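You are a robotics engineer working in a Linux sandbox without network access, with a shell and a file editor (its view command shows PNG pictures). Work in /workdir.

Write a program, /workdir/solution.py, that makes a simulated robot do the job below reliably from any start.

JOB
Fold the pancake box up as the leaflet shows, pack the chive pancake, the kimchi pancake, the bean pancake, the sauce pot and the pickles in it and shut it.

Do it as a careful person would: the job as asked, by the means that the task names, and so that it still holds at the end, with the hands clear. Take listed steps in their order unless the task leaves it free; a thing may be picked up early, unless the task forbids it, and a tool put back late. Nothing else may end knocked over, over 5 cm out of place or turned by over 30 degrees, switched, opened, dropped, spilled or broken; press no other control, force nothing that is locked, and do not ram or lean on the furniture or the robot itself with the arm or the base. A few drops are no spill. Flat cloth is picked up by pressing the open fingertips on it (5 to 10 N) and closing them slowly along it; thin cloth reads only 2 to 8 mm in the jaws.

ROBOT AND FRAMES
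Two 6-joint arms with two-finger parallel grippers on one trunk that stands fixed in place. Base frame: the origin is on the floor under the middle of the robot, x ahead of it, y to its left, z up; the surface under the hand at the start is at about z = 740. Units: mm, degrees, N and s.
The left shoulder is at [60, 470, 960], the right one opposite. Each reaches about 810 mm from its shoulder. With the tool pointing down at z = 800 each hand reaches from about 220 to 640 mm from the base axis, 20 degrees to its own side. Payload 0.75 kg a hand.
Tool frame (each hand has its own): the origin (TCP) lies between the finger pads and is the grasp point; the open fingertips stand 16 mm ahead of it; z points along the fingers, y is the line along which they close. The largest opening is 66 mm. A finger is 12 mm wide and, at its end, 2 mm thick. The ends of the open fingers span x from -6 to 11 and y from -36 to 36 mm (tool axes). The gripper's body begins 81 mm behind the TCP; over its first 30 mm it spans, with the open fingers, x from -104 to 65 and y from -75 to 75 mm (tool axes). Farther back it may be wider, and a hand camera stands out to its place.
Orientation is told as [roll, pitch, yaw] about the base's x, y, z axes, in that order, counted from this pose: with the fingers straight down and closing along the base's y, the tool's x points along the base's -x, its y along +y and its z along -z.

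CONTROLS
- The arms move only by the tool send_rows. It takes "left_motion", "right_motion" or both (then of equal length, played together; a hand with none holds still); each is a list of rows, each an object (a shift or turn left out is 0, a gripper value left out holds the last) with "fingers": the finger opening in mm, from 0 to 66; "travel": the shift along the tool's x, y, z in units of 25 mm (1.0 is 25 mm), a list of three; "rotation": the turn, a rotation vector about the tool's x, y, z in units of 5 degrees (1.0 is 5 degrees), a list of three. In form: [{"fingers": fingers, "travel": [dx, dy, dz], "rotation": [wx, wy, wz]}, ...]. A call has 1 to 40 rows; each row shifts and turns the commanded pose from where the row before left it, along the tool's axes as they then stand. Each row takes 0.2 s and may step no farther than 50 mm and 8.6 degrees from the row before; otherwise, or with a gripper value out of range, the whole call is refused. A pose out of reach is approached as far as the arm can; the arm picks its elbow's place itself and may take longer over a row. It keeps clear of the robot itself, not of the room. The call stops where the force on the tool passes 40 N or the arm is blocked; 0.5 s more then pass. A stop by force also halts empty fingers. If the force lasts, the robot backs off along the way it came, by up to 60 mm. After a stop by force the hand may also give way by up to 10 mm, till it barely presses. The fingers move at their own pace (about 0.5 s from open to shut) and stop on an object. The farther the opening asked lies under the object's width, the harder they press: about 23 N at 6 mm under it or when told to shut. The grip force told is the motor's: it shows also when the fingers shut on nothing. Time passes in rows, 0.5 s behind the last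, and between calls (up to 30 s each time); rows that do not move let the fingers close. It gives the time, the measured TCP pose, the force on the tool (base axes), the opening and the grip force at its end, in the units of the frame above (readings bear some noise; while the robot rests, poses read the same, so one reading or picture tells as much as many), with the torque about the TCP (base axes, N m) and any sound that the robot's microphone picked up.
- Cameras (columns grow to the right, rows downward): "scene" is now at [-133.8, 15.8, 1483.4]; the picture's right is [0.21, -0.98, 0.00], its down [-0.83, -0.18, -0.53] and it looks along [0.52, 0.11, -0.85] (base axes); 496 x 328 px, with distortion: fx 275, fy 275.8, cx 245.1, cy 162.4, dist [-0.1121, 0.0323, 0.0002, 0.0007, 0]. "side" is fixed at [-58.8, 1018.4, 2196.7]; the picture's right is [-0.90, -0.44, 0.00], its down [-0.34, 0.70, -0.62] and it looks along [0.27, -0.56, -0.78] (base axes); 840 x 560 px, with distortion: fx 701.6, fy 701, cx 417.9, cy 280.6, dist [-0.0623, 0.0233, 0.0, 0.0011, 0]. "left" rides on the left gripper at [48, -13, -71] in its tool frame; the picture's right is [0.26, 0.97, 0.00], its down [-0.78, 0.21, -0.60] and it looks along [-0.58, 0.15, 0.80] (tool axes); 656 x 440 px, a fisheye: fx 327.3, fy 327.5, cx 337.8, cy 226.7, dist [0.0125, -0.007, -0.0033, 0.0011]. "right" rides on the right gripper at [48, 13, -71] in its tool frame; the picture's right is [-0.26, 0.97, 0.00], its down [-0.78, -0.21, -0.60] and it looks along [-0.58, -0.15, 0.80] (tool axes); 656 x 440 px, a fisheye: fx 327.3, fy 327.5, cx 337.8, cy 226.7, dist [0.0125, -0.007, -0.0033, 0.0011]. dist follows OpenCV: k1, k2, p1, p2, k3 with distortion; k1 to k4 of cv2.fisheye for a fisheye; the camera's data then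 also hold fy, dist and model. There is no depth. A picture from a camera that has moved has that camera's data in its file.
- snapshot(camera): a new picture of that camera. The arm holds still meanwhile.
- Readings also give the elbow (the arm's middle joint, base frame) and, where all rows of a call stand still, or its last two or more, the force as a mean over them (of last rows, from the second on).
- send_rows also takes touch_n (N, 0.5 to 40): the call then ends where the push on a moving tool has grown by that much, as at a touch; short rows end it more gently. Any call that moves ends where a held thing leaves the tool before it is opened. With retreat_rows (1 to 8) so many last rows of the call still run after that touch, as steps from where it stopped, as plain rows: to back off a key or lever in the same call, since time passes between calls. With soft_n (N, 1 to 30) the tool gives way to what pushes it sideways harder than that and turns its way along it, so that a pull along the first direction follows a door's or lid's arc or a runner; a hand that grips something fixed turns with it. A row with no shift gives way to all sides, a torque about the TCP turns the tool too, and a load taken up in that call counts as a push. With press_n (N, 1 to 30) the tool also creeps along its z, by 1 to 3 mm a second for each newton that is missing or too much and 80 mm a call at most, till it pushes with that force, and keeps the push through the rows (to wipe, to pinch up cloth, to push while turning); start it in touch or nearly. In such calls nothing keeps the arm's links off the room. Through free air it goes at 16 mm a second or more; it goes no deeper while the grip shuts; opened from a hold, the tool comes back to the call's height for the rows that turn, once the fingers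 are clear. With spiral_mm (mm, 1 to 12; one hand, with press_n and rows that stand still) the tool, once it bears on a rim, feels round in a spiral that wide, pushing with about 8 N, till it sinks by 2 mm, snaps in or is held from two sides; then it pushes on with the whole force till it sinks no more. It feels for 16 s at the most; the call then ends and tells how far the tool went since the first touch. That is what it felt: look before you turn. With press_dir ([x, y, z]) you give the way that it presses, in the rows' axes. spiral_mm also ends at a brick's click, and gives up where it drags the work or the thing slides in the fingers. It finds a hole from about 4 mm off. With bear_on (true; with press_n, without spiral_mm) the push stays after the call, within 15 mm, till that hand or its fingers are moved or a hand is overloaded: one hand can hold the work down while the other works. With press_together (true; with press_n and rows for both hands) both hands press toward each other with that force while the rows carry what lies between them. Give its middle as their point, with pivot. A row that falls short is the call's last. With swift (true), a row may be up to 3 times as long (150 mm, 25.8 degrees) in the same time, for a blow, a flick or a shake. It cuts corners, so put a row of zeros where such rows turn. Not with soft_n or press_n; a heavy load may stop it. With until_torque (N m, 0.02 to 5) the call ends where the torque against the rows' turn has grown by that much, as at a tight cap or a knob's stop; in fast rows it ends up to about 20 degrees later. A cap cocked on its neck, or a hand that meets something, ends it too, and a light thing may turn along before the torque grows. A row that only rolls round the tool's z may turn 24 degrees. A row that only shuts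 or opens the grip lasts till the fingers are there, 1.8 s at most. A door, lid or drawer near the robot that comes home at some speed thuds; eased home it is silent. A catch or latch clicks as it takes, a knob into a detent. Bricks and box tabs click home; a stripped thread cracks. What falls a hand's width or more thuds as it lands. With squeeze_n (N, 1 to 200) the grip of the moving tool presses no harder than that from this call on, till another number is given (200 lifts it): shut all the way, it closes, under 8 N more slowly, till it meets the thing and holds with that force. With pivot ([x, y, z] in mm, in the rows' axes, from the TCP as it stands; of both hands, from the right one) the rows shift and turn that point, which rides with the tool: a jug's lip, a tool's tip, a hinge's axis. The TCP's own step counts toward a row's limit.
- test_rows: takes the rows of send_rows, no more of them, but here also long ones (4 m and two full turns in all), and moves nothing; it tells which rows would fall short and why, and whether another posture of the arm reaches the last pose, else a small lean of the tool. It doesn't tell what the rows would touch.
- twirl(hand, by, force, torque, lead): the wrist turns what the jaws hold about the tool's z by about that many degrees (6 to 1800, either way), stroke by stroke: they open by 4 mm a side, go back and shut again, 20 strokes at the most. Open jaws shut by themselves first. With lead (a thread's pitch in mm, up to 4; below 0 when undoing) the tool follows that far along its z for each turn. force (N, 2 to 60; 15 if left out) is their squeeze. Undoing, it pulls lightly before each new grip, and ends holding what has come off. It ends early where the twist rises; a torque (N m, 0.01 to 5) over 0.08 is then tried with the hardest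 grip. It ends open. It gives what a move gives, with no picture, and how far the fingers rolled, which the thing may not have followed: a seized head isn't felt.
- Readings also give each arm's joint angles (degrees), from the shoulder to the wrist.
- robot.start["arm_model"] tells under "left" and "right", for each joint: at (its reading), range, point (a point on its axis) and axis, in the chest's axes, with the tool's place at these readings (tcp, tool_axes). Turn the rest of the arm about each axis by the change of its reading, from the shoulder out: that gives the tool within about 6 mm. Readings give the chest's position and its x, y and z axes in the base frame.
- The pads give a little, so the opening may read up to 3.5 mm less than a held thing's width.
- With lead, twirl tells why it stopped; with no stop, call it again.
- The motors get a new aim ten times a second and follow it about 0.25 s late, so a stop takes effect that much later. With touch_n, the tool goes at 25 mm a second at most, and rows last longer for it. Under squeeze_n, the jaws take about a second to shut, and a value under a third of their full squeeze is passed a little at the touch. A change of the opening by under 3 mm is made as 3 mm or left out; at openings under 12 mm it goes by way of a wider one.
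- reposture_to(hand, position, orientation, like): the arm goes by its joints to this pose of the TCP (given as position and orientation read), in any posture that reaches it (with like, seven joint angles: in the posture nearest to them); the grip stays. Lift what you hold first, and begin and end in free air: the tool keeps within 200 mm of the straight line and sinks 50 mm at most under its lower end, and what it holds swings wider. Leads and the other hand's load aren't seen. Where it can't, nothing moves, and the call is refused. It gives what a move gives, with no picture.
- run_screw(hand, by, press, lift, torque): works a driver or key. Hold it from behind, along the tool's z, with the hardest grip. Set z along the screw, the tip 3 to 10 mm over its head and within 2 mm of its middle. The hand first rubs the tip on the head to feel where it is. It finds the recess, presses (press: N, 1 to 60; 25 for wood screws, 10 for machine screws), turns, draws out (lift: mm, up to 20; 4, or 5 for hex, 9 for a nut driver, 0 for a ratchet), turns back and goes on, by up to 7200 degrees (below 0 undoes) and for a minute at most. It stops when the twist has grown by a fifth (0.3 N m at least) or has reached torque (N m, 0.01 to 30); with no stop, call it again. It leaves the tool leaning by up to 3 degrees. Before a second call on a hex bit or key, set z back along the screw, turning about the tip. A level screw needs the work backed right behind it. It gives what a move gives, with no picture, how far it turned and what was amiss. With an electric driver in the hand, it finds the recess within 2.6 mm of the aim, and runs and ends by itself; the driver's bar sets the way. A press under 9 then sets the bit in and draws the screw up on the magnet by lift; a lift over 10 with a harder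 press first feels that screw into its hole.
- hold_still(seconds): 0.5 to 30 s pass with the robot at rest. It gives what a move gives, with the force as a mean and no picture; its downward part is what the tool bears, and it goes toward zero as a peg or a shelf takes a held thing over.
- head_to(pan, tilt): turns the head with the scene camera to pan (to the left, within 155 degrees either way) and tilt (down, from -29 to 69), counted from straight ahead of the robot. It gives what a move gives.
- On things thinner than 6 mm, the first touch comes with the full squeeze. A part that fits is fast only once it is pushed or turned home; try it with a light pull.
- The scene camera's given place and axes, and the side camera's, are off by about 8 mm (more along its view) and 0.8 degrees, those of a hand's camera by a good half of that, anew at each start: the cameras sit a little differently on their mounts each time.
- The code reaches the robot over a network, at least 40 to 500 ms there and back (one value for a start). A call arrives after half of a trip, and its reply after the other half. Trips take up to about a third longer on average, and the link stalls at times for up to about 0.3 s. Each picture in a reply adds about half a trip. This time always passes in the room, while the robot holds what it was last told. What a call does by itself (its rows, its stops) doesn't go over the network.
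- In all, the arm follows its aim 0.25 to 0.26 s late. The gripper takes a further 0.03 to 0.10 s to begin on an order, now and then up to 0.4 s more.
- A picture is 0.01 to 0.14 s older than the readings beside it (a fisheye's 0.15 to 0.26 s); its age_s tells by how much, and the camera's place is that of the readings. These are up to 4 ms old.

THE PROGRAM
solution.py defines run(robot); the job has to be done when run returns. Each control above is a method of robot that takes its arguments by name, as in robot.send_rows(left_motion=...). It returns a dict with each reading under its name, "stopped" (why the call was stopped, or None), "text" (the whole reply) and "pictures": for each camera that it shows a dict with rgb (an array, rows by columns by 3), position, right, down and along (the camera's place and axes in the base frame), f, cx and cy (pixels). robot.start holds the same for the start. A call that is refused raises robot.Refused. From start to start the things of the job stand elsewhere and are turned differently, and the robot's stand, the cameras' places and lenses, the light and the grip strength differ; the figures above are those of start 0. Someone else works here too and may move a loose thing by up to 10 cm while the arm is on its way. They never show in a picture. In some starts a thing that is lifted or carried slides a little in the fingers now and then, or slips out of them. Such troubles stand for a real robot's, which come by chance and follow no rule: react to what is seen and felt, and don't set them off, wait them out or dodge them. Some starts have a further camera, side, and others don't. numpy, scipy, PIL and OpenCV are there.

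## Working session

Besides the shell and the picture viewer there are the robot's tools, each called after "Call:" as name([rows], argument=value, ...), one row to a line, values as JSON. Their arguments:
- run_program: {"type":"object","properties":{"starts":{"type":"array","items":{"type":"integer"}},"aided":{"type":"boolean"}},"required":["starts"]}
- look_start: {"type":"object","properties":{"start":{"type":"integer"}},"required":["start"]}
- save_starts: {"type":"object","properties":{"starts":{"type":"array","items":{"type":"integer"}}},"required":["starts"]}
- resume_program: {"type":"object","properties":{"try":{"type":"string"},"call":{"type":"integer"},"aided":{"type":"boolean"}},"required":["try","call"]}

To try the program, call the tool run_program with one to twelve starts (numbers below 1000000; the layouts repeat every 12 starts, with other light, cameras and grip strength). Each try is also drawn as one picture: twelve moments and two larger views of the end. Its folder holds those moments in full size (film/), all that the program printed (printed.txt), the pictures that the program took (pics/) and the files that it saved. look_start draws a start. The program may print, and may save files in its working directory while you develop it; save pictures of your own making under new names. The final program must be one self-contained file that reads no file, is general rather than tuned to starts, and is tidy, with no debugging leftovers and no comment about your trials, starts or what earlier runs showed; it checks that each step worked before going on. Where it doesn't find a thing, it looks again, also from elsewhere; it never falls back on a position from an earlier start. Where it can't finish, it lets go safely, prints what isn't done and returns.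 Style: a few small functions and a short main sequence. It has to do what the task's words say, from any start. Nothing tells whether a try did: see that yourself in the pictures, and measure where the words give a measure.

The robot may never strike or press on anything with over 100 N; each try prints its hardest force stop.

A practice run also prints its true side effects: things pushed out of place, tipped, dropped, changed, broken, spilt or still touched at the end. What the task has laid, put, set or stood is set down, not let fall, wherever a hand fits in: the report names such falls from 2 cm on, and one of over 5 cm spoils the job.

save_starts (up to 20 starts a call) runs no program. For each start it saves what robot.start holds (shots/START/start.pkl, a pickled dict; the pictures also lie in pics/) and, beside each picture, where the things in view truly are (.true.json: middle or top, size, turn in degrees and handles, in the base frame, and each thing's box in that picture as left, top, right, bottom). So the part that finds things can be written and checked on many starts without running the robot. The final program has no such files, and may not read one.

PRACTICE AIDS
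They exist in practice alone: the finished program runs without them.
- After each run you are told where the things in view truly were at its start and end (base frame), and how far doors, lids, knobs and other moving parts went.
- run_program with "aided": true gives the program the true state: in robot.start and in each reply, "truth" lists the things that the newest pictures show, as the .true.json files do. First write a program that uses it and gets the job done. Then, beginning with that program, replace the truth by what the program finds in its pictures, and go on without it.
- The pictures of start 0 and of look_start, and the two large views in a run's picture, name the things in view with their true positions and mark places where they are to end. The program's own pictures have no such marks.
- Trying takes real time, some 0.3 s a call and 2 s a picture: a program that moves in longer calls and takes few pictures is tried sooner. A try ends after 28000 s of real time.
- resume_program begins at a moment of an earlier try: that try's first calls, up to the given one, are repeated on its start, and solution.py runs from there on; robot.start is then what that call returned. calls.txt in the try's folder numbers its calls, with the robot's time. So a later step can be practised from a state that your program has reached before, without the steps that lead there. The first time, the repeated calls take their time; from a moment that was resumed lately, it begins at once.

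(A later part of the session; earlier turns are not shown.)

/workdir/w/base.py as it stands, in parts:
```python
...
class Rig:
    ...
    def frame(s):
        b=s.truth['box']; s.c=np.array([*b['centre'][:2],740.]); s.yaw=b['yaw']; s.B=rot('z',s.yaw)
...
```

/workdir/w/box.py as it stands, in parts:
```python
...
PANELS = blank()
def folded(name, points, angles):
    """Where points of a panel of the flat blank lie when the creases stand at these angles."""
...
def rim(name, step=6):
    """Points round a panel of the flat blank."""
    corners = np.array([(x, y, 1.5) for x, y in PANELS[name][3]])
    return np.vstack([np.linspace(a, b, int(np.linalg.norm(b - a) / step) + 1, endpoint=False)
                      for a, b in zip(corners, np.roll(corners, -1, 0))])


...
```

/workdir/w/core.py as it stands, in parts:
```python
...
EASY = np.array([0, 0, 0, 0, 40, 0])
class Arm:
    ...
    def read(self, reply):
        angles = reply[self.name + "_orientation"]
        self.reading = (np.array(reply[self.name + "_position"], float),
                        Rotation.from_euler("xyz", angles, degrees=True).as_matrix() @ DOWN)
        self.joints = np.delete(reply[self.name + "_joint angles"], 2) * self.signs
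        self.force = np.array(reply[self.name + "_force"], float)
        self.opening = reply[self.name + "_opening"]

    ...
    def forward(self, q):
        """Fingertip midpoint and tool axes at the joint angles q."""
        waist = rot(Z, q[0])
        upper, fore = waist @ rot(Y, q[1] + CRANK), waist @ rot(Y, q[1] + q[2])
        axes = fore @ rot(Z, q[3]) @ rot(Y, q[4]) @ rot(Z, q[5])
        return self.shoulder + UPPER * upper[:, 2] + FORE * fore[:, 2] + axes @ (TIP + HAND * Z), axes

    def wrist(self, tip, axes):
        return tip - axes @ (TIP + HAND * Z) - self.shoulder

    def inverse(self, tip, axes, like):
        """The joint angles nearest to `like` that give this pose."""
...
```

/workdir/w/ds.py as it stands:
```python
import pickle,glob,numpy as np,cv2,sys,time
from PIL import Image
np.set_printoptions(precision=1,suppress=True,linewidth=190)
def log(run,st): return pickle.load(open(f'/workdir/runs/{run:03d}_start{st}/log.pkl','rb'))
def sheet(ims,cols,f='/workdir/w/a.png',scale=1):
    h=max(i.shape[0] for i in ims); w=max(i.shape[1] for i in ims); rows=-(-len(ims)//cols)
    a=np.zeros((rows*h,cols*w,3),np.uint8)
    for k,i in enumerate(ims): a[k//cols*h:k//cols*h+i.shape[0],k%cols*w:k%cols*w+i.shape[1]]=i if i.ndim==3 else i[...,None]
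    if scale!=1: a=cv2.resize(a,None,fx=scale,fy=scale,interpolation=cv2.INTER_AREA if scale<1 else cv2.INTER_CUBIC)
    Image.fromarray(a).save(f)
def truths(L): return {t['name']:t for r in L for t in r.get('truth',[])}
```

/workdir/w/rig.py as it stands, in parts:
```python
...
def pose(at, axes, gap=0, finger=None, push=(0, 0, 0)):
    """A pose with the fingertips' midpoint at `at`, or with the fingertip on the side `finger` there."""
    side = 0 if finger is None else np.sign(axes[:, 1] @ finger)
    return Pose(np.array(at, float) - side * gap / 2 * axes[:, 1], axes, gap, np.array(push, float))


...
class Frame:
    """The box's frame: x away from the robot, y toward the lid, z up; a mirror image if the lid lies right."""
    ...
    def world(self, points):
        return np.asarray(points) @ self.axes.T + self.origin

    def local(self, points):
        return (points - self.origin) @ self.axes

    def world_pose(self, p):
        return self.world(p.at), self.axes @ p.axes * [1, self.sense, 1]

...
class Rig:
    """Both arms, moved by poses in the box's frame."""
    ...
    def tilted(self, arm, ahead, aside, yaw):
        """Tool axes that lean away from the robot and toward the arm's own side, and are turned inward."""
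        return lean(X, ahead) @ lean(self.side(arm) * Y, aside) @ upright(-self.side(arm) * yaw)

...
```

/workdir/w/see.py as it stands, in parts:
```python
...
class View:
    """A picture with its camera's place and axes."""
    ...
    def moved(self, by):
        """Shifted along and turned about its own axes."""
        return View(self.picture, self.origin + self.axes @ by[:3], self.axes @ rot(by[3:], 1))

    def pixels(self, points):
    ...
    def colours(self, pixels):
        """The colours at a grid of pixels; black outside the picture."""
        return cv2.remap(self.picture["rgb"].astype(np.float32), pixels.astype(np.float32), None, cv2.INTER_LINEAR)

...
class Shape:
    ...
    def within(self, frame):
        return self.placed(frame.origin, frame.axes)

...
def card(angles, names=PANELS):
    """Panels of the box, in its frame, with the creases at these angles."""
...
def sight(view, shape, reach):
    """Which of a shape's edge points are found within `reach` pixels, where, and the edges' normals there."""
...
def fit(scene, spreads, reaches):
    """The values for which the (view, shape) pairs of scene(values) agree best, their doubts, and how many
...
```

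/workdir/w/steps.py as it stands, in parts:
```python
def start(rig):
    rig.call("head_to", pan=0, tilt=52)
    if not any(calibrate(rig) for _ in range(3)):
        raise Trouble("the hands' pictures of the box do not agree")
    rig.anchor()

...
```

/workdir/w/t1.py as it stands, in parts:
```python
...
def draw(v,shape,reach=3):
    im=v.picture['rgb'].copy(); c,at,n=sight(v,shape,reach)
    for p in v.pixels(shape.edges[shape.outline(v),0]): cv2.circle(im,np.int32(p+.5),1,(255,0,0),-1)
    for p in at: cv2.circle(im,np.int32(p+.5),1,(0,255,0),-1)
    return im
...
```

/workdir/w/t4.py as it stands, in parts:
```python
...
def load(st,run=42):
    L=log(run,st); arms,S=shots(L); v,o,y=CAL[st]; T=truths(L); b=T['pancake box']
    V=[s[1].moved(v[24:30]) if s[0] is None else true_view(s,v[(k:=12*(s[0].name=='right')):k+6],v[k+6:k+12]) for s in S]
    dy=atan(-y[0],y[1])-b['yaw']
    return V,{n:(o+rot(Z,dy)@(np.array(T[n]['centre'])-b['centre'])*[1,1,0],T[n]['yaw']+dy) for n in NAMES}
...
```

```bash
cd /workdir/w; grep -h -i -E "up |== back|back.*lid" ../runs/032*/printed.txt | tail -12; grep -n "def back" -A20 s2.py; cat ../runs/026*/printed.txt | grep -E " in | lift| rel"; sed -n 58,80p s2.py; grep -n "side, " s2.py; python3 - <<'E'
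from ds import *
K=pickle.load(open('../runs/044_start0/looks.pkl','rb'))
print([(k['n'],k['unsure']) for k in K])
sheet([v[0]['rgb'][::-1,::-1] for k in K if k['n'] in(382,391,404) for v in k['views']]+[np.array(Image.open('../runs/044_start0/film/11_1018s.png'))[:,:,:3]],3,scale=.7)
E
```

```text
184 in at 0,333,8 e 0,-2,1 P 0,-7,-2 F 1,4,1 g66 box 0,0,0,0 backwall=nan lid=-0 lidflap=-0
185 lift at -5,277,175 e -5,-8,3 P 0,-7,-3 F 0,0,-4 g66 box 0,0,0,0 backwall=0 lid=nan lidflap=nan
186 rel at 0,340,68 e 0,-3,0 P 0,0,0 F 4,-5,-4 g66 box 0,0,0,0 backwall=nan lid=4.1 lidflap=0.7
190 up at 2,15,264 e 2,0,2 P 0,0,0 F -6,14,-3 g66 box 0,0,0,0 backwall=86.1 lid=nan lidflap=1.2
193 rel at -1,306,213 e -1,-1,1 P 0,0,0 F 4,-5,-3 g66 box 1,0,0,0 backwall=nan lid=nan lidflap=1.2
193 == back_up box 1,0,0,0
244 end box 0,0,0,0 lidflap=nan lid=nan backwall=24.5 farlidwing=nan nearlidwing=nan
139:def back_ears(g):
140-    g.angles.update({'near side': 78, 'far side': 78})
141-    hold(g, g.front, (0, 10), 30, 50)
142-    slide(g, g.front, 35 * X)
143-    ear(g, g.back, 1, 'far back ear'); ear(g, g.back, -1, 'near back ear')
144-
145-
146-def front_ears(g):
147-    park(g, g.front); g.snap(g.front); g.look()
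148-    ear(g, g.front, 1, 'far front ear'); ear(g, g.front, -1, 'near front ear'); g.snap(g.front)
149-
150-
151-def front_up(g):
152-    arm = g.front; N = ('frontwall', 'walltop', 'innerwall')
153-    hold_for(g, g.back, [pose([0, -80, z], lean(-X, 10) @ upright(0), 50) for z in (20, 50, 90)], (-20, 0, 20), (-20, 0, 70)); g.look()
154-    pry(g, arm, np.array([0, -96.5, 0]), -Y, 100.5, upright(0), 3.3, 36, *N)
155-
156-
157-def front_over(g):
158-    arm = g.front; N = ('frontwall', 'walltop', 'innerwall', 'nearfrontear', 'farfrontear')
159-    axes = lean(-X, 10) @ upright(0)
--
202:def back_up(g):
203-    arm = g.back; N = ('backwall', 'lid', 'lidflap'); L = 271.5; g.look()
204-    axes = upright(0)
205-    pry(g, arm, np.array([0, 96.5, 0]), Y, L, axes, 1.2, 36, *N, push=7)
206-    def arc(a, f):
207-        return pose([0, 96.5 + (L - 24) * cos(a), 2 + (L - 24) * sin(a)], lean(Y, np.interp(a, [40, 95], [48, 36])) @ axes, 66, Y)
208-    work(g, arm, arc(1, 0).moved(30 * Y), arc(1, 0), step=8)
209-    work(g, arm, *[arc(a, 0) for a in np.linspace(3, 103, 14)], step=14, wait=15); g.snap('scene'); g.say('up', arm, *N)
210-    work(g, arm, *[arc(a, 0) for a in np.linspace(95, 38, 8)], step=14)
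211-    p = g.aimed(arm); g.go(arm, p.moved(-50 * p.axes[:, 2])); g.snap('scene'); g.say('rel', arm, *N); g.need('backwall', 30)
212-    g.angles['back'] = 47
213-
214-
215-def see(g):
216-    if type(g.robot).__name__ != 'Mock':
217-        g.angles.update(back=min(g.truth['backwall']['now'], 35), lid=min(g.truth['lid']['now'], 7))
218-    else: g.angles.update(back=35, lid=7)
219-    print('   lid at', g.angles.get('back'), g.angles.get('lid'))
220-
221-
222-def jaws(g, name, along, beta, flip, roll, spot, gap, finger=False, sink=0):
--
230:def backed(p, d):
231-    return p.moved(-d * p.axes[:, 2])
232-
233-
234-def choose(g, arm, path, *ranges):
235-    hands = swept(g.frame, g.other(arm), [g.aimed(g.other(arm))])
236-    score = lambda *v: slack(g.frame, arm, path(*v), hands)
237-    v = max((best(score, *ranges, (f, f, f), tries=60) for f in (-1, 1)), key=lambda v: score(*v)); print('   ear', f0(v), round(score(*v)))
238-    return path(*v)
239-
240-
241-def twist(g, name, alongs, betas, most, sink=0):
242-    arm = g.back; n = name.replace(' ', 'lid').replace('flap', 'lidflap'); g.look(); see(g)
243-    def path(*v):
244-        def grip(a, gap=0):
245-            return jaws(g, name, *v, a, (27 - sink / 2) * np.array([cos(a), sin(a)]), gap, sink=sink * np.clip((a - 55) / (most - 55), 0, 1))
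246-        return [backed(grip(0, 60), 50), grip(0, 60)] + [grip(a) for a in np.linspace(0, most, 8)] + [grip(a) for a in np.linspace(most, most - 56, 4)[1:]] + [grip(most - 56, 24), backed(grip(most - 56, 24), 45)]
247-    p = choose(g, arm, path, alongs, betas)
248-    g.travel(arm, p[0], 290); g.go(arm, p[1]); g.settle(arm)
249-    g.go(arm, p[2], wait=4); g.say('grip', arm, n, 'lid', 'backwall')
250-    if arm.opening < 1 and type(g.robot).__name__ != 'Mock': raise StopIteration
17 in at -115,50,11 e 1,0,2 P 13,0,-2 F -11,0,6 g66 box 0,0,0,0 nearside=0
18 lift at -109,51,45 e 1,1,2 P 13,0,-1 F -11,-9,-2 g66 box 0,0,0,0 nearside=35.3
19 rel at -124,50,26 e 1,0,3 P 0,0,0 F 1,-1,2 g66 box 0,0,0,0 nearside=13.6
26 rel at -97,52,39 e -1,2,-2 P 0,0,0 F 1,-10,-4 g38 box 1,0,0,0 nearside=86.8 nearfrontear=-13.4
40 in at 119,52,11 e 3,2,1 P -13,0,-2 F 5,9,8 g66 box 0,0,0,0 farside=0.1
41 lift at 114,53,44 e 4,3,0 P -13,0,-1 F 5,9,4 g66 box 0,0,0,0 farside=34.7
42 rel at 125,49,24 e 1,-1,0 P 0,0,0 F -10,9,2 g66 box 0,0,0,0 farside=10.1
49 rel at 98,50,42 e 1,0,-1 P 0,0,0 F -6,8,2 g39 box 0,0,0,0 farside=93 farfrontear=-37.7
68 rel at 77,109,35 e 0,1,0 P 0,0,0 F 7,-8,-4 g0 box 0,1,0,0 farbackear=86.3 farside=82.4
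81 rel at -84,111,34 e -2,1,0 P 0,0,0 F 5,-8,-4 g0 box -1,-2,-1,0 nearbackear=82.1 nearside=74.5
97 rel at 83,-114,35 e 1,1,2 P 0,0,0 F -5,-2,0 g0 box 1,-1,0,0 farfrontear=86.1 farside=81.1
114 rel at -77,-107,35 e 0,1,0 P 0,0,0 F 8,1,-4 g0 box 3,4,3,0 nearfrontear=88.5 nearside=72
131 in at 0,-166,8 e 0,-2,1 P 0,6,-2 F 2,-5,0 g66 box 0,0,0,0 frontwall=0.1 walltop=-0 innerwall=0
132 lift at -1,-146,75 e -1,1,3 P 0,6,0 F -1,-6,-3 g66 box 0,0,0,0 frontwall=24.9 walltop=12.9 innerwall=11.7
133 rel at 0,-170,35 e 0,2,3 P 0,0,0 F 1,1,0 g66 box 0,0,0,0 frontwall=5.6 walltop=-1.3 innerwall=-0.9
def side(g, arm, s, slant, name):
    hinge, out, axes = np.array([s * 101.5, 50, 0]), s * X, lean(Y, slant) @ upright(-90)
    pry(g, arm, hinge, out, 48.2, axes, 7, 36, name)
    def arc(a, f):
        e = np.array([48.2 * cos(a) + 1.5 * sin(a), 1.5 + 48.2 * sin(a) - 1.5 * cos(a)]); b = max(a, 62)
        d, z = e - min(np.interp(a, [30, 70], [8, 13]), e[1]) * np.array([cos(b), sin(b)]); r = np.interp(a, [30, 70], [6, 0]) * min(1, f / 2)
        return pose(hinge + out * d + (z + 5 * sin(slant)) * Z, lean(out, np.interp(a, [50, 110], [22, 8])) @ axes, np.interp(a, [20, 90], [60, 30]), out, -out * (f * sin(a) + r * cos(a)) + Z * (f * cos(a) - r * sin(a)))
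    work(g, arm, arc(8, 0).moved(8 * out))
    work(g, arm, arc(8, 0), *[arc(a, np.interp(a, [4, 33, 135, 150], [0, 6.5, 6.5, 9])) for a in np.linspace(10, 150, 15)], step=6); g.say('arc', arm, name)
    insist(g, arm, 13)
    g.call('hold_still', seconds=5); g.say('held', arm, name)
    work(g, arm, *[arc(a, 6.5 * max(0, (a - 88) / 56)) for a in np.linspace(140, 70, 8)], step=6); g.say('rel', arm, name, name[:-4] + 'frontear'); g.need(name, 60)
    park(g, arm)


def near_side(g):
    hold(g, g.front, (-35, 0), 36, 0, yaw=65)
    g.snap('scene')
    side(g, g.back, -1, 20, 'nearside')


def far_side(g):
    slide(g, g.front, -85 * X)
347:STEPS = [warm, near_side, far_side, back_ears, front_ears, front_up, front_over, front_roll, front_press, ears_more, back_up, wings, flap, lid_down, tuck]
[(90, ()), (98, ()), (104, ()), (110, ['pry']), (118, ('near side',)), (127, ['pry']), (138, ('near side',)), (148, ()), (156, ()), (164, ()), (171, ['pry']), (185, ('far side',)), (195, ()), (201, ()), (212, ('far back ear',)), (222, ()), (233, ('near back ear',)), (243, ()), (257, ('far front ear',)), (265, ()), (279, ('near front ear',)), (293, ('near front ear',)), (303, ()), (311, ()), (320, ['pry']), (327, ('front',)), (336, ['pry']), (343, ('front',)), (364, ('front',)), (374, ()), (382, ['pry']), (391, ('back',)), (404, ('far wing',))]
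```

View /workdir/w/a.png

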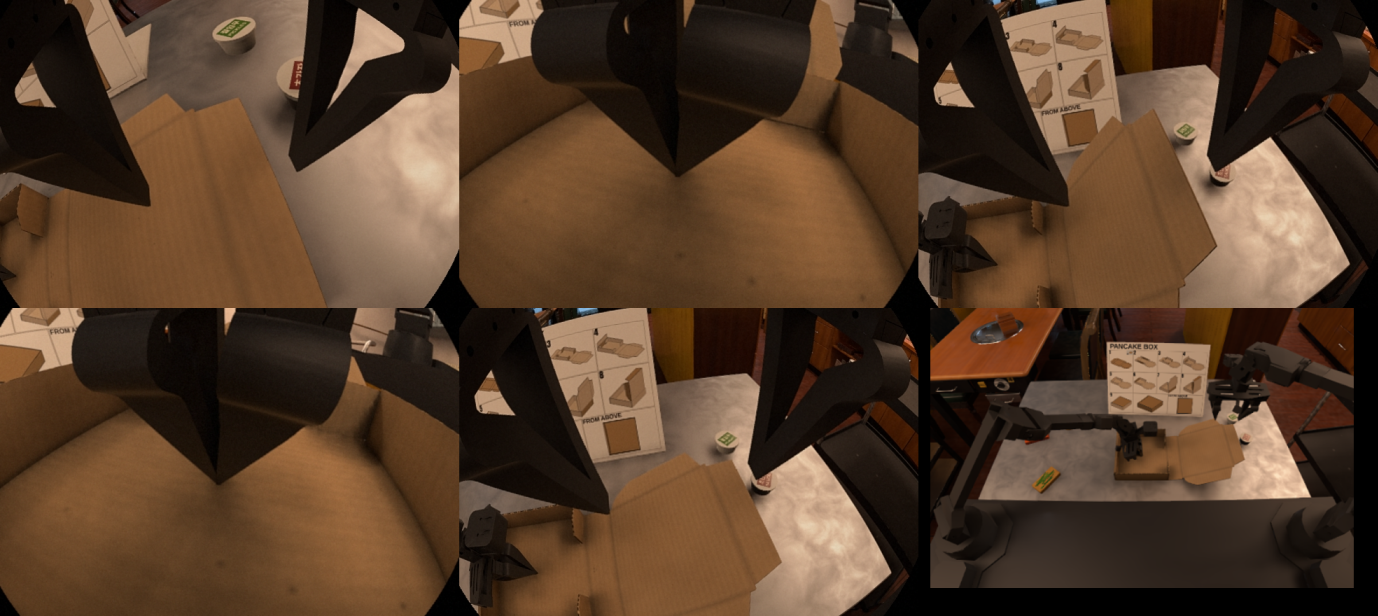

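```bash
cd /workdir/w; cat > l0.py <<'E'
from ds import *
for f in('core','rig','box','see','eyes'): exec(compile(open(f+'.py').read(),f+'.py','exec'))
def looks(run,st):
    K=pickle.load(open(f'../runs/{run:03d}_start{st}/looks.pkl','rb'))
    for k in K: k['views']=[View(*v) for v in k['views']]; k['prior']=Frame(*k['prior']); k['frame']=Frame(*k['frame']) if 'frame' in k else k['prior']
    return {k['n']:k for k in K}
def crop(v,c,w=110,px=330):
    g=np.stack(np.meshgrid(*[np.linspace(-1,1,px)*w]*2),-1); return np.uint8(v.colours(v.pixels(c)-g))
E
python3 - <<'E'
from l0 import *
K=looks(44,0)
sheet([v.picture['rgb'][::-1,::-1] for n in(303,257) for v in K[n]['views']],2,scale=1.1)
E
```

```text
(no output)
```

View /workdir/w/a.png

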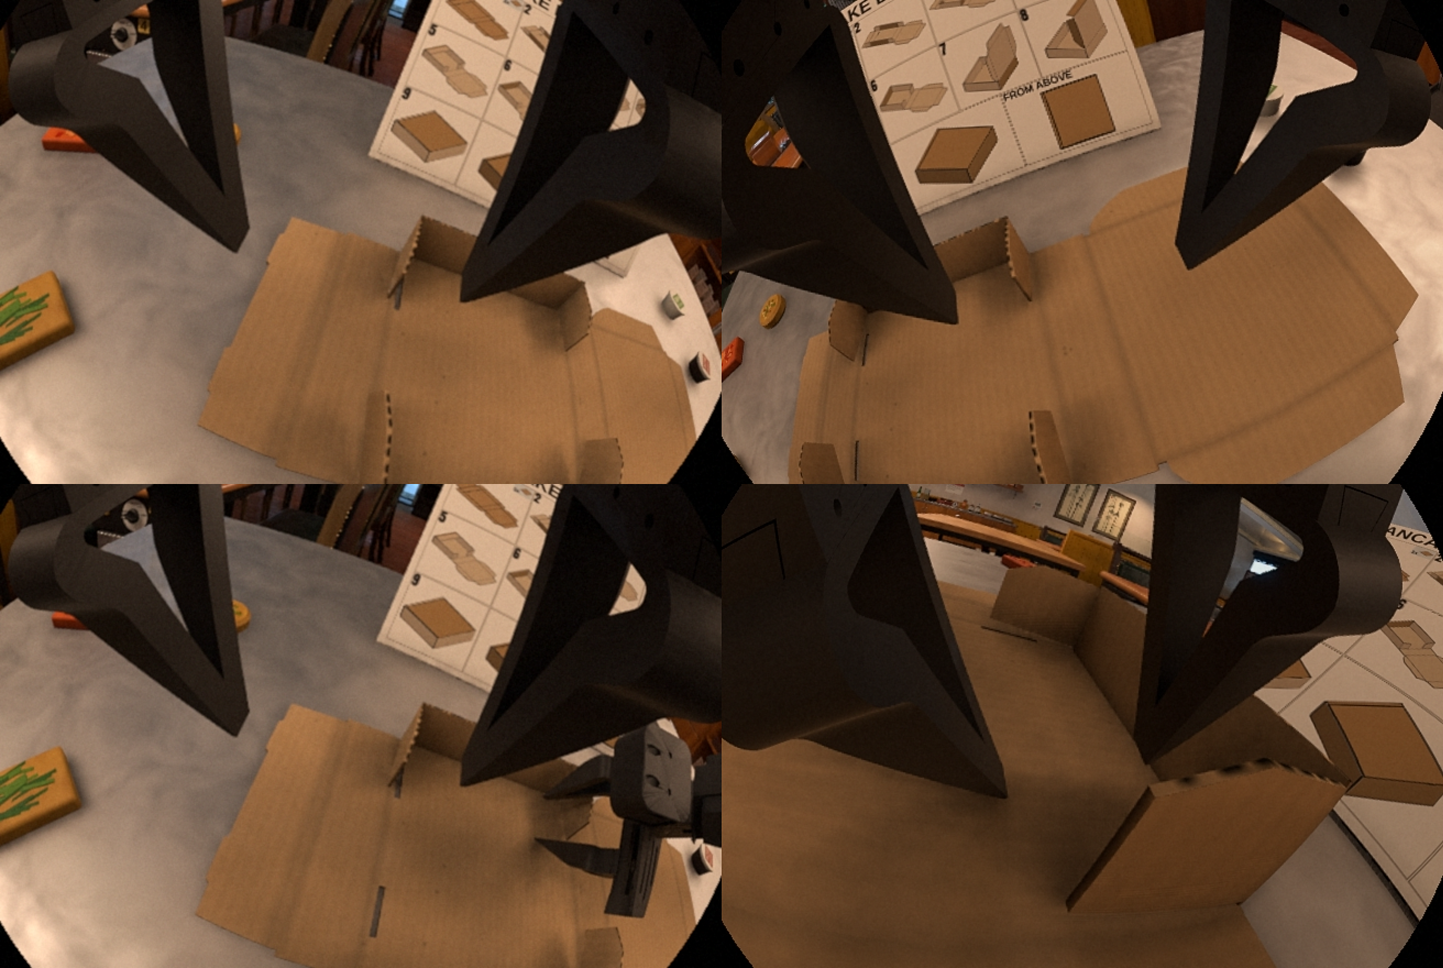

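```bash
cd /workdir/w
cat > l1.py <<'E'
from l0 import *
K=looks(44,0)
def place(k,ang):
    V=[v for v,p in zip(k['views'],k['push']) if not p]
    sh=card(ang); val,d,n=fit(lambda by:[(v,sh.within(k['prior'].moved(by))) for v in V],[8,8,2],[25,14,7,4,3]); return V,k['prior'].moved(val),d,n
for n in(303,257,212,185):
    k=K[n]; ang=k['true']; V,f,d,c=place(k,ang); print(n,k['frame'].local(f.origin),d,c)
    for name in PANELS:
        if ('ear' in name.split()[-1] or 'side' in name) and ang.get(name,0)>30:
            s=1 if 'far' in name else -1
            ys=np.arange(-90,90,.5) if 'side' in name else np.arange(95,129,.5)*(1 if 'back' in name else -1)
            P=f.world(folded(name,np.c_[0*ys+s*(149.7 if 'side' in name else 147.7),ys,0*ys+1.5],ang)); o=[]
            for v in V:
                I=np.log(v.colours(v.pixels(P[None]))[0,:,0]+10); I=np.clip(I-cv2.blur(I[None],(15,1))[0],-.4,.4)
                per=np.arange(5,11,.02); z=(I*np.exp(2j*np.pi*ys/per[:,None])).mean(1); i=abs(z).argmax(); o.append(f'{per[i]:.2f} {abs(z[i]):.3f}')
            print('   ',name,ang[name],o)
E
python3 l1.py
```

```text
303 [ 0.  -0.3  0. ] [0.5 0.4 0.1] [112, 120]
    far side 87.3 ['10.56 0.017', '7.34 0.018']
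    far front ear 83.2 ['7.48 0.029', '7.06 0.066']
    far back ear 92.8 ['7.28 0.024', '7.48 0.108']
    near side 75.1 ['5.00 0.000', '5.00 0.000']
    near front ear 80.0 ['9.40 0.078', '9.56 0.058']
    near back ear 90.3 ['8.60 0.077', '9.92 0.108']
257 [-0.4 -0.8  0. ] [1.  0.5 0.3] [78]
    far side 87.5 ['8.66 0.015']
    far front ear 83.3 ['7.48 0.038']
    far back ear 92.9 ['8.52 0.030']
    near side 75.7 ['5.00 0.000']
    near back ear 90.4 ['6.36 0.056']
212 [-0.1 -0.4  0. ] [1.1 0.7 0.2] [96]
    far side 75.2 ['7.56 0.015']
    far back ear 93.0 ['7.46 0.064']
    near side 86.5 ['5.00 0.000']
185 [-0.4 -1.   0. ] [1.3 0.7 0.3] [91]
    far side 87.1 ['5.14 0.018']
    near side 86.6 ['5.00 0.000']
```

```bash
cd /workdir/w; cat > l1.py <<'E'
from l0 import *
from t1 import draw
K=looks(44,0); ims=[]
for n in(382,391,404,343,327,364):
    k=K[n]; ang=dict(k['angles']); V=[v for v,p in zip(k['views'],k['push']) if not p] if len(k['views'])>1 else k['views']; t=time.time()
    name='lid' if n>370 else 'front'; A=np.arange(-30,100,3)
    sc=[sum(len(sight(v,card({**ang,name:a}).within(k['prior']),4)[0]) for v in V) for a in A]; ang[name]=A[np.argmax(sc)]; print(sc,time.time()-t)
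    names=['back','lid','flap'] if n>370 else ['front','top','inner']
    def scene(by): 
        sh=card({**ang,**{m:ang.get(m,0)+b for m,b in zip(names,by[3:])}}).within(k['prior'].moved(by)); return [(v,sh) for v in V]
    val,d,c=fit(scene,[4,4,1.5,10,10,3],[25,14,7,4,3]); print(n,k['frame'].local(k['prior'].moved(val).origin),val[2].round(1),val[3:]+[ang.get(m,0) for m in names],[k['seen'].get(m) for m in names],d,c,time.time()-t)
    ims+=[draw(*scene(val)[0])[::-1,::-1]]
sheet(ims,3,scale=.75)
E
python3 l1.py
```

```text
[20, 20, 20, 20, 20, 20, 20, 20, 43, 44, 45, 64, 63, 46, 26, 20, 20, 20, 20, 20, 20, 20, 16, 2, 0, 0, 0, 0, 0, 0, 0, 1, 0, 0, 0, 0, 0, 0, 0, 0, 0, 0, 0, 0] 0.626154899597168
382 [-1.  -0.9  0. ] -0.1 [0.4 6.4 0.2] [None, None, 1.3] [1.1 0.4 0.3 3.2 4.1 2.8] [68] 0.7801361083984375
[17, 17, 17, 18, 18, 19, 20, 20, 22, 25, 28, 30, 41, 44, 19, 18, 17, 20, 21, 23, 20, 20, 17, 16, 17, 12, 6, 1, 1, 1, 1, 1, 1, 1, 1, 0, 0, 0, 0, 0, 0, 0, 0, 0] 0.6302611827850342
391 [-1.4 -0.2  0. ] -0.1 [37.6  9.3  0.1] [28.7, None, None] [1.  2.1 0.3 6.4 7.4 2.9] [48] 0.7796430587768555
[26, 34, 38, 33, 61, 64, 68, 57, 30, 26, 19, 26, 31, 31, 16, 16, 16, 16, 17, 17, 17, 20, 19, 27, 21, 18, 16, 15, 15, 10, 5, 0, 0, 0, 0, 0, 0, 0, 0, 0, 0, 0, 0, 0] 0.6036925315856934
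404 [-1.  -0.1  0. ] 0.1 [ 29.  -12.8  -0. ] [None, None, None] [1.4 1.5 0.3 5.7 7.1 2.9] [57] 0.7516622543334961
[39, 38, 39, 38, 38, 38, 39, 39, 38, 38, 38, 38, 39, 39, 39, 39, 39, 39, 39, 39, 41, 41, 40, 42, 48, 59, 80, 47, 40, 39, 38, 37, 36, 36, 36, 34, 32, 32, 31, 30, 31, 32, 31, 31] 0.6114823818206787
343 [-0.2  0.1  0. ] -0.1 [46.4  1.4  0.2] [None, 1.4, 1.4] [1.  1.5 0.3 2.8 5.1 2.9] [80] 0.7638225555419922
[39, 39, 40, 42, 45, 47, 47, 50, 61, 79, 81, 81, 73, 70, 65, 59, 58, 55, 53, 43, 40, 38, 38, 38, 38, 37, 36, 36, 36, 36, 36, 36, 35, 35, 35, 33, 31, 31, 30, 29, 30, 32, 31, 31] 0.6143672466278076
327 [-0.7 -0.4  0. ] -0.1 [0.8 0.2 0. ] [0.1, 0.3, None] [1.1 0.6 0.4 3.5 7.6 2.9] [79] 0.7593598365783691
[38, 38, 38, 38, 38, 38, 38, 38, 38, 38, 38, 38, 38, 38, 38, 38, 38, 38, 38, 38, 37, 37, 37, 37, 37, 37, 37, 36, 36, 36, 35, 35, 34, 34, 36, 86, 62, 63, 65, 66, 66, 66, 66, 66] 0.6107962131500244
364 [-0.2  0.5  0. ] -0.0 [75.1 90.  90. ] [89.5, 81.0, 98.0] [ 3.7  0.5  0.5 10.  10.   3. ] [48] 0.7563581466674805
```

View /workdir/w/a.png

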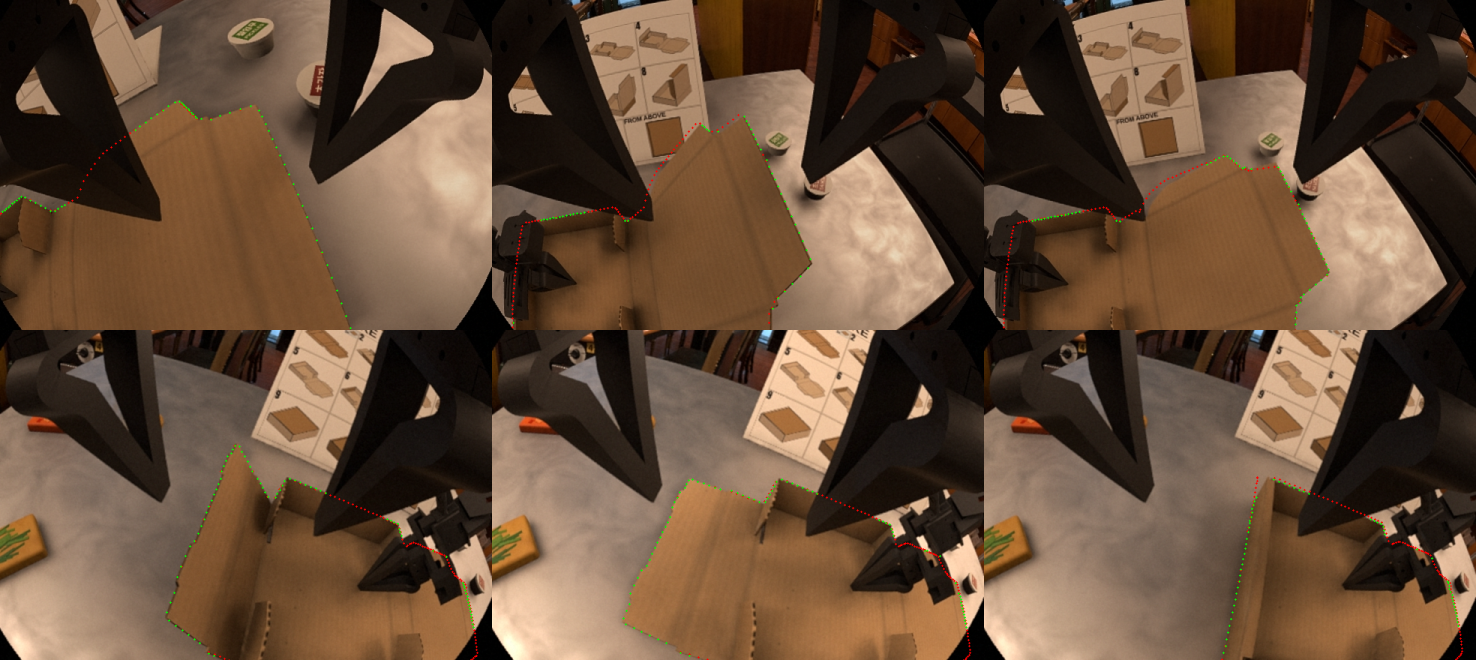

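```bash
cd /workdir/w; python3 - <<'E'
from l0 import *
L=log(44,0)
for r in L:
    if 383<=r['n']<=404 and 'right_position' in r:
        o=[f"{t['name'][12:]} {np.round(t['centre'])} {t['tilt']}" for t in r['truth'] if 'wing' in t['name'] or 'flap' in t['name'] or t['name'].endswith('lid')]
        print(r['n'],r['t'],np.round(r['right_position']),np.round(r['right_force']),o)
E
```

```text
Traceback (most recent call last):
  File "<stdin>", line 5, in <module>
KeyError: 'tilt'
```

```bash
cd /workdir/w; python3 - <<'E'
from l0 import *
L=log(44,0)
for r in L:
    if 383<=r['n']<=404 and 'right_position' in r:
        o=[f"{t['name'][12:]} {np.round(t['centre'])}" for t in r['truth'] if 'wing' in t['name'] or 'flap' in t['name'] or t['name'].endswith('lid')]
        print(r['n'],r['t'],np.round(r['right_position']),np.round(r['right_force']),*o)
E
```

```text
383 956.5 [ 397. -338.  777.] [ 4. -1. -2.] lid flap [ 402. -350.  766.] lid [ 402. -240.  752.]
384 965.5 [ 404.  -27. 1009.] [-6. -7. -1.] lid flap [403. -47. 976.]
385 969.3 [ 404.  -27. 1009.] [-6. -6. -1.] lid flap [403. -47. 976.]
386 975.3 [ 400. -285.  922.] [1. 0. 2.] lid flap [ 402. -280.  914.]
387 976.9 [ 401. -323.  956.] [ 2.  1. -4.] lid flap [ 402. -280.  914.]
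388 978.6 [ 402. -323.  993.] [ 0.  0. -3.] lid flap [ 402. -280.  914.]
389 984.0 [ 347. -243. 1024.] [ 1.  0. -4.]
392 993.1 [ 552. -306. 1007.] [-13.  -0.  -2.]
393 995.7 [ 552. -308.  880.] [ 2. -0.  2.]
394 997.4 [ 536. -279.  858.] [12. -3.  1.] left lid wing [ 518. -207.  832.]
395 998.7 [ 536. -278.  854.] [-5. -6.  6.] left lid wing [ 518. -208.  828.]
396 1000.0 [ 536. -278.  852.] [-0. -5.  7.] left lid wing [ 518. -208.  826.]
397 1001.2 [ 536. -274.  852.] [ 6. -6.  7.] left lid wing [ 518. -206.  824.]
398 1003.5 [ 536. -277.  851.] [ 2. -8.  8.] left lid wing [ 518. -218.  806.]
399 1005.5 [ 536. -279.  851.] [ 5. -9.  7.] left lid wing [ 518. -223.  800.]
400 1007.2 [ 538. -278.  871.] [-11.  -1.   1.] left lid wing [ 518. -235.  785.]
401 1009.5 [ 542. -277.  987.] [ 1. -0. -3.]
402 1017.2 [ 347. -242. 1023.] [5. 5. 2.]
```

```bash
cd /workdir/w; cat > l2.py <<'E'
from l0 import *
K=looks(44,0); k=K[303]
class R: start=pickle.load(open('../shots/0/start.pkl','rb'))
g=Rig(R); g.frame=Frame([395,0],-Y); ims=[]
tray={n:88 for n in PANELS if 'side' in n or n.endswith('ear')}
lid={**tray,'front':90,'top':90,'inner':90,'back':33,'lid':12,'far wing':88,'near wing':65}
for i,at,tilt,ang in eval(sys.argv[1]):
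    arm=g.arms[i]; v=k['views'][i]; t,Rm=arm.forward(k['q'][i][0]); o,A=Rm.T@(v.origin-t),Rm.T@v.axes
    t,Rm=g.frame.world_pose(pose(at,g.tilted(arm,*tilt))); w=View(v.picture,t+Rm@o,Rm@A); print(arm.inverse(t,Rm,EASY),np.linalg.norm(arm.wrist(t,Rm)).round())
    im=np.uint8((np.max([K[n]['views'][i].picture['rgb'][...,0] for n in(90,148,303)],0)>75)[...,None]*[200,200,200]).copy()
    for n in PANELS: cv2.polylines(im,[np.int32(w.pixels(g.frame.world(folded(n,rim(n),ang))))],True,(255,0,0))
    ims.append(im[::-1,::-1])
sheet(ims,3,scale=.6)
E
python3 l2.py "[(0,[-45,-130,170],(12,15,0),tray),(1,[-45,130,170],(12,15,0),tray),(1,[-45,200,280],(12,0,0),lid),(0,[-45,-130,170],(12,10,15),tray),(0,[-20,-130,170],(0,25,75),lid),(1,[-45,200,280],(12,-10,15),lid)]"
```

```text
[-40.1  20.4  90.5 -20.4  69.6 -34.4] 467.0
[40.1 20.4 90.5 20.4 69.6 34.4] 467.0
[38.5 14.5 76.4  7.5 98.5 39. ] 511.0
[-41.9  22.5  86.2 -16.1  74.  -23.1] 481.0
[-38.6  14.5 100.8 -25.   51.3  49.9] 430.0
[ 42.4  19.7  69.3   0.6 106.5  26.4] 530.0
```

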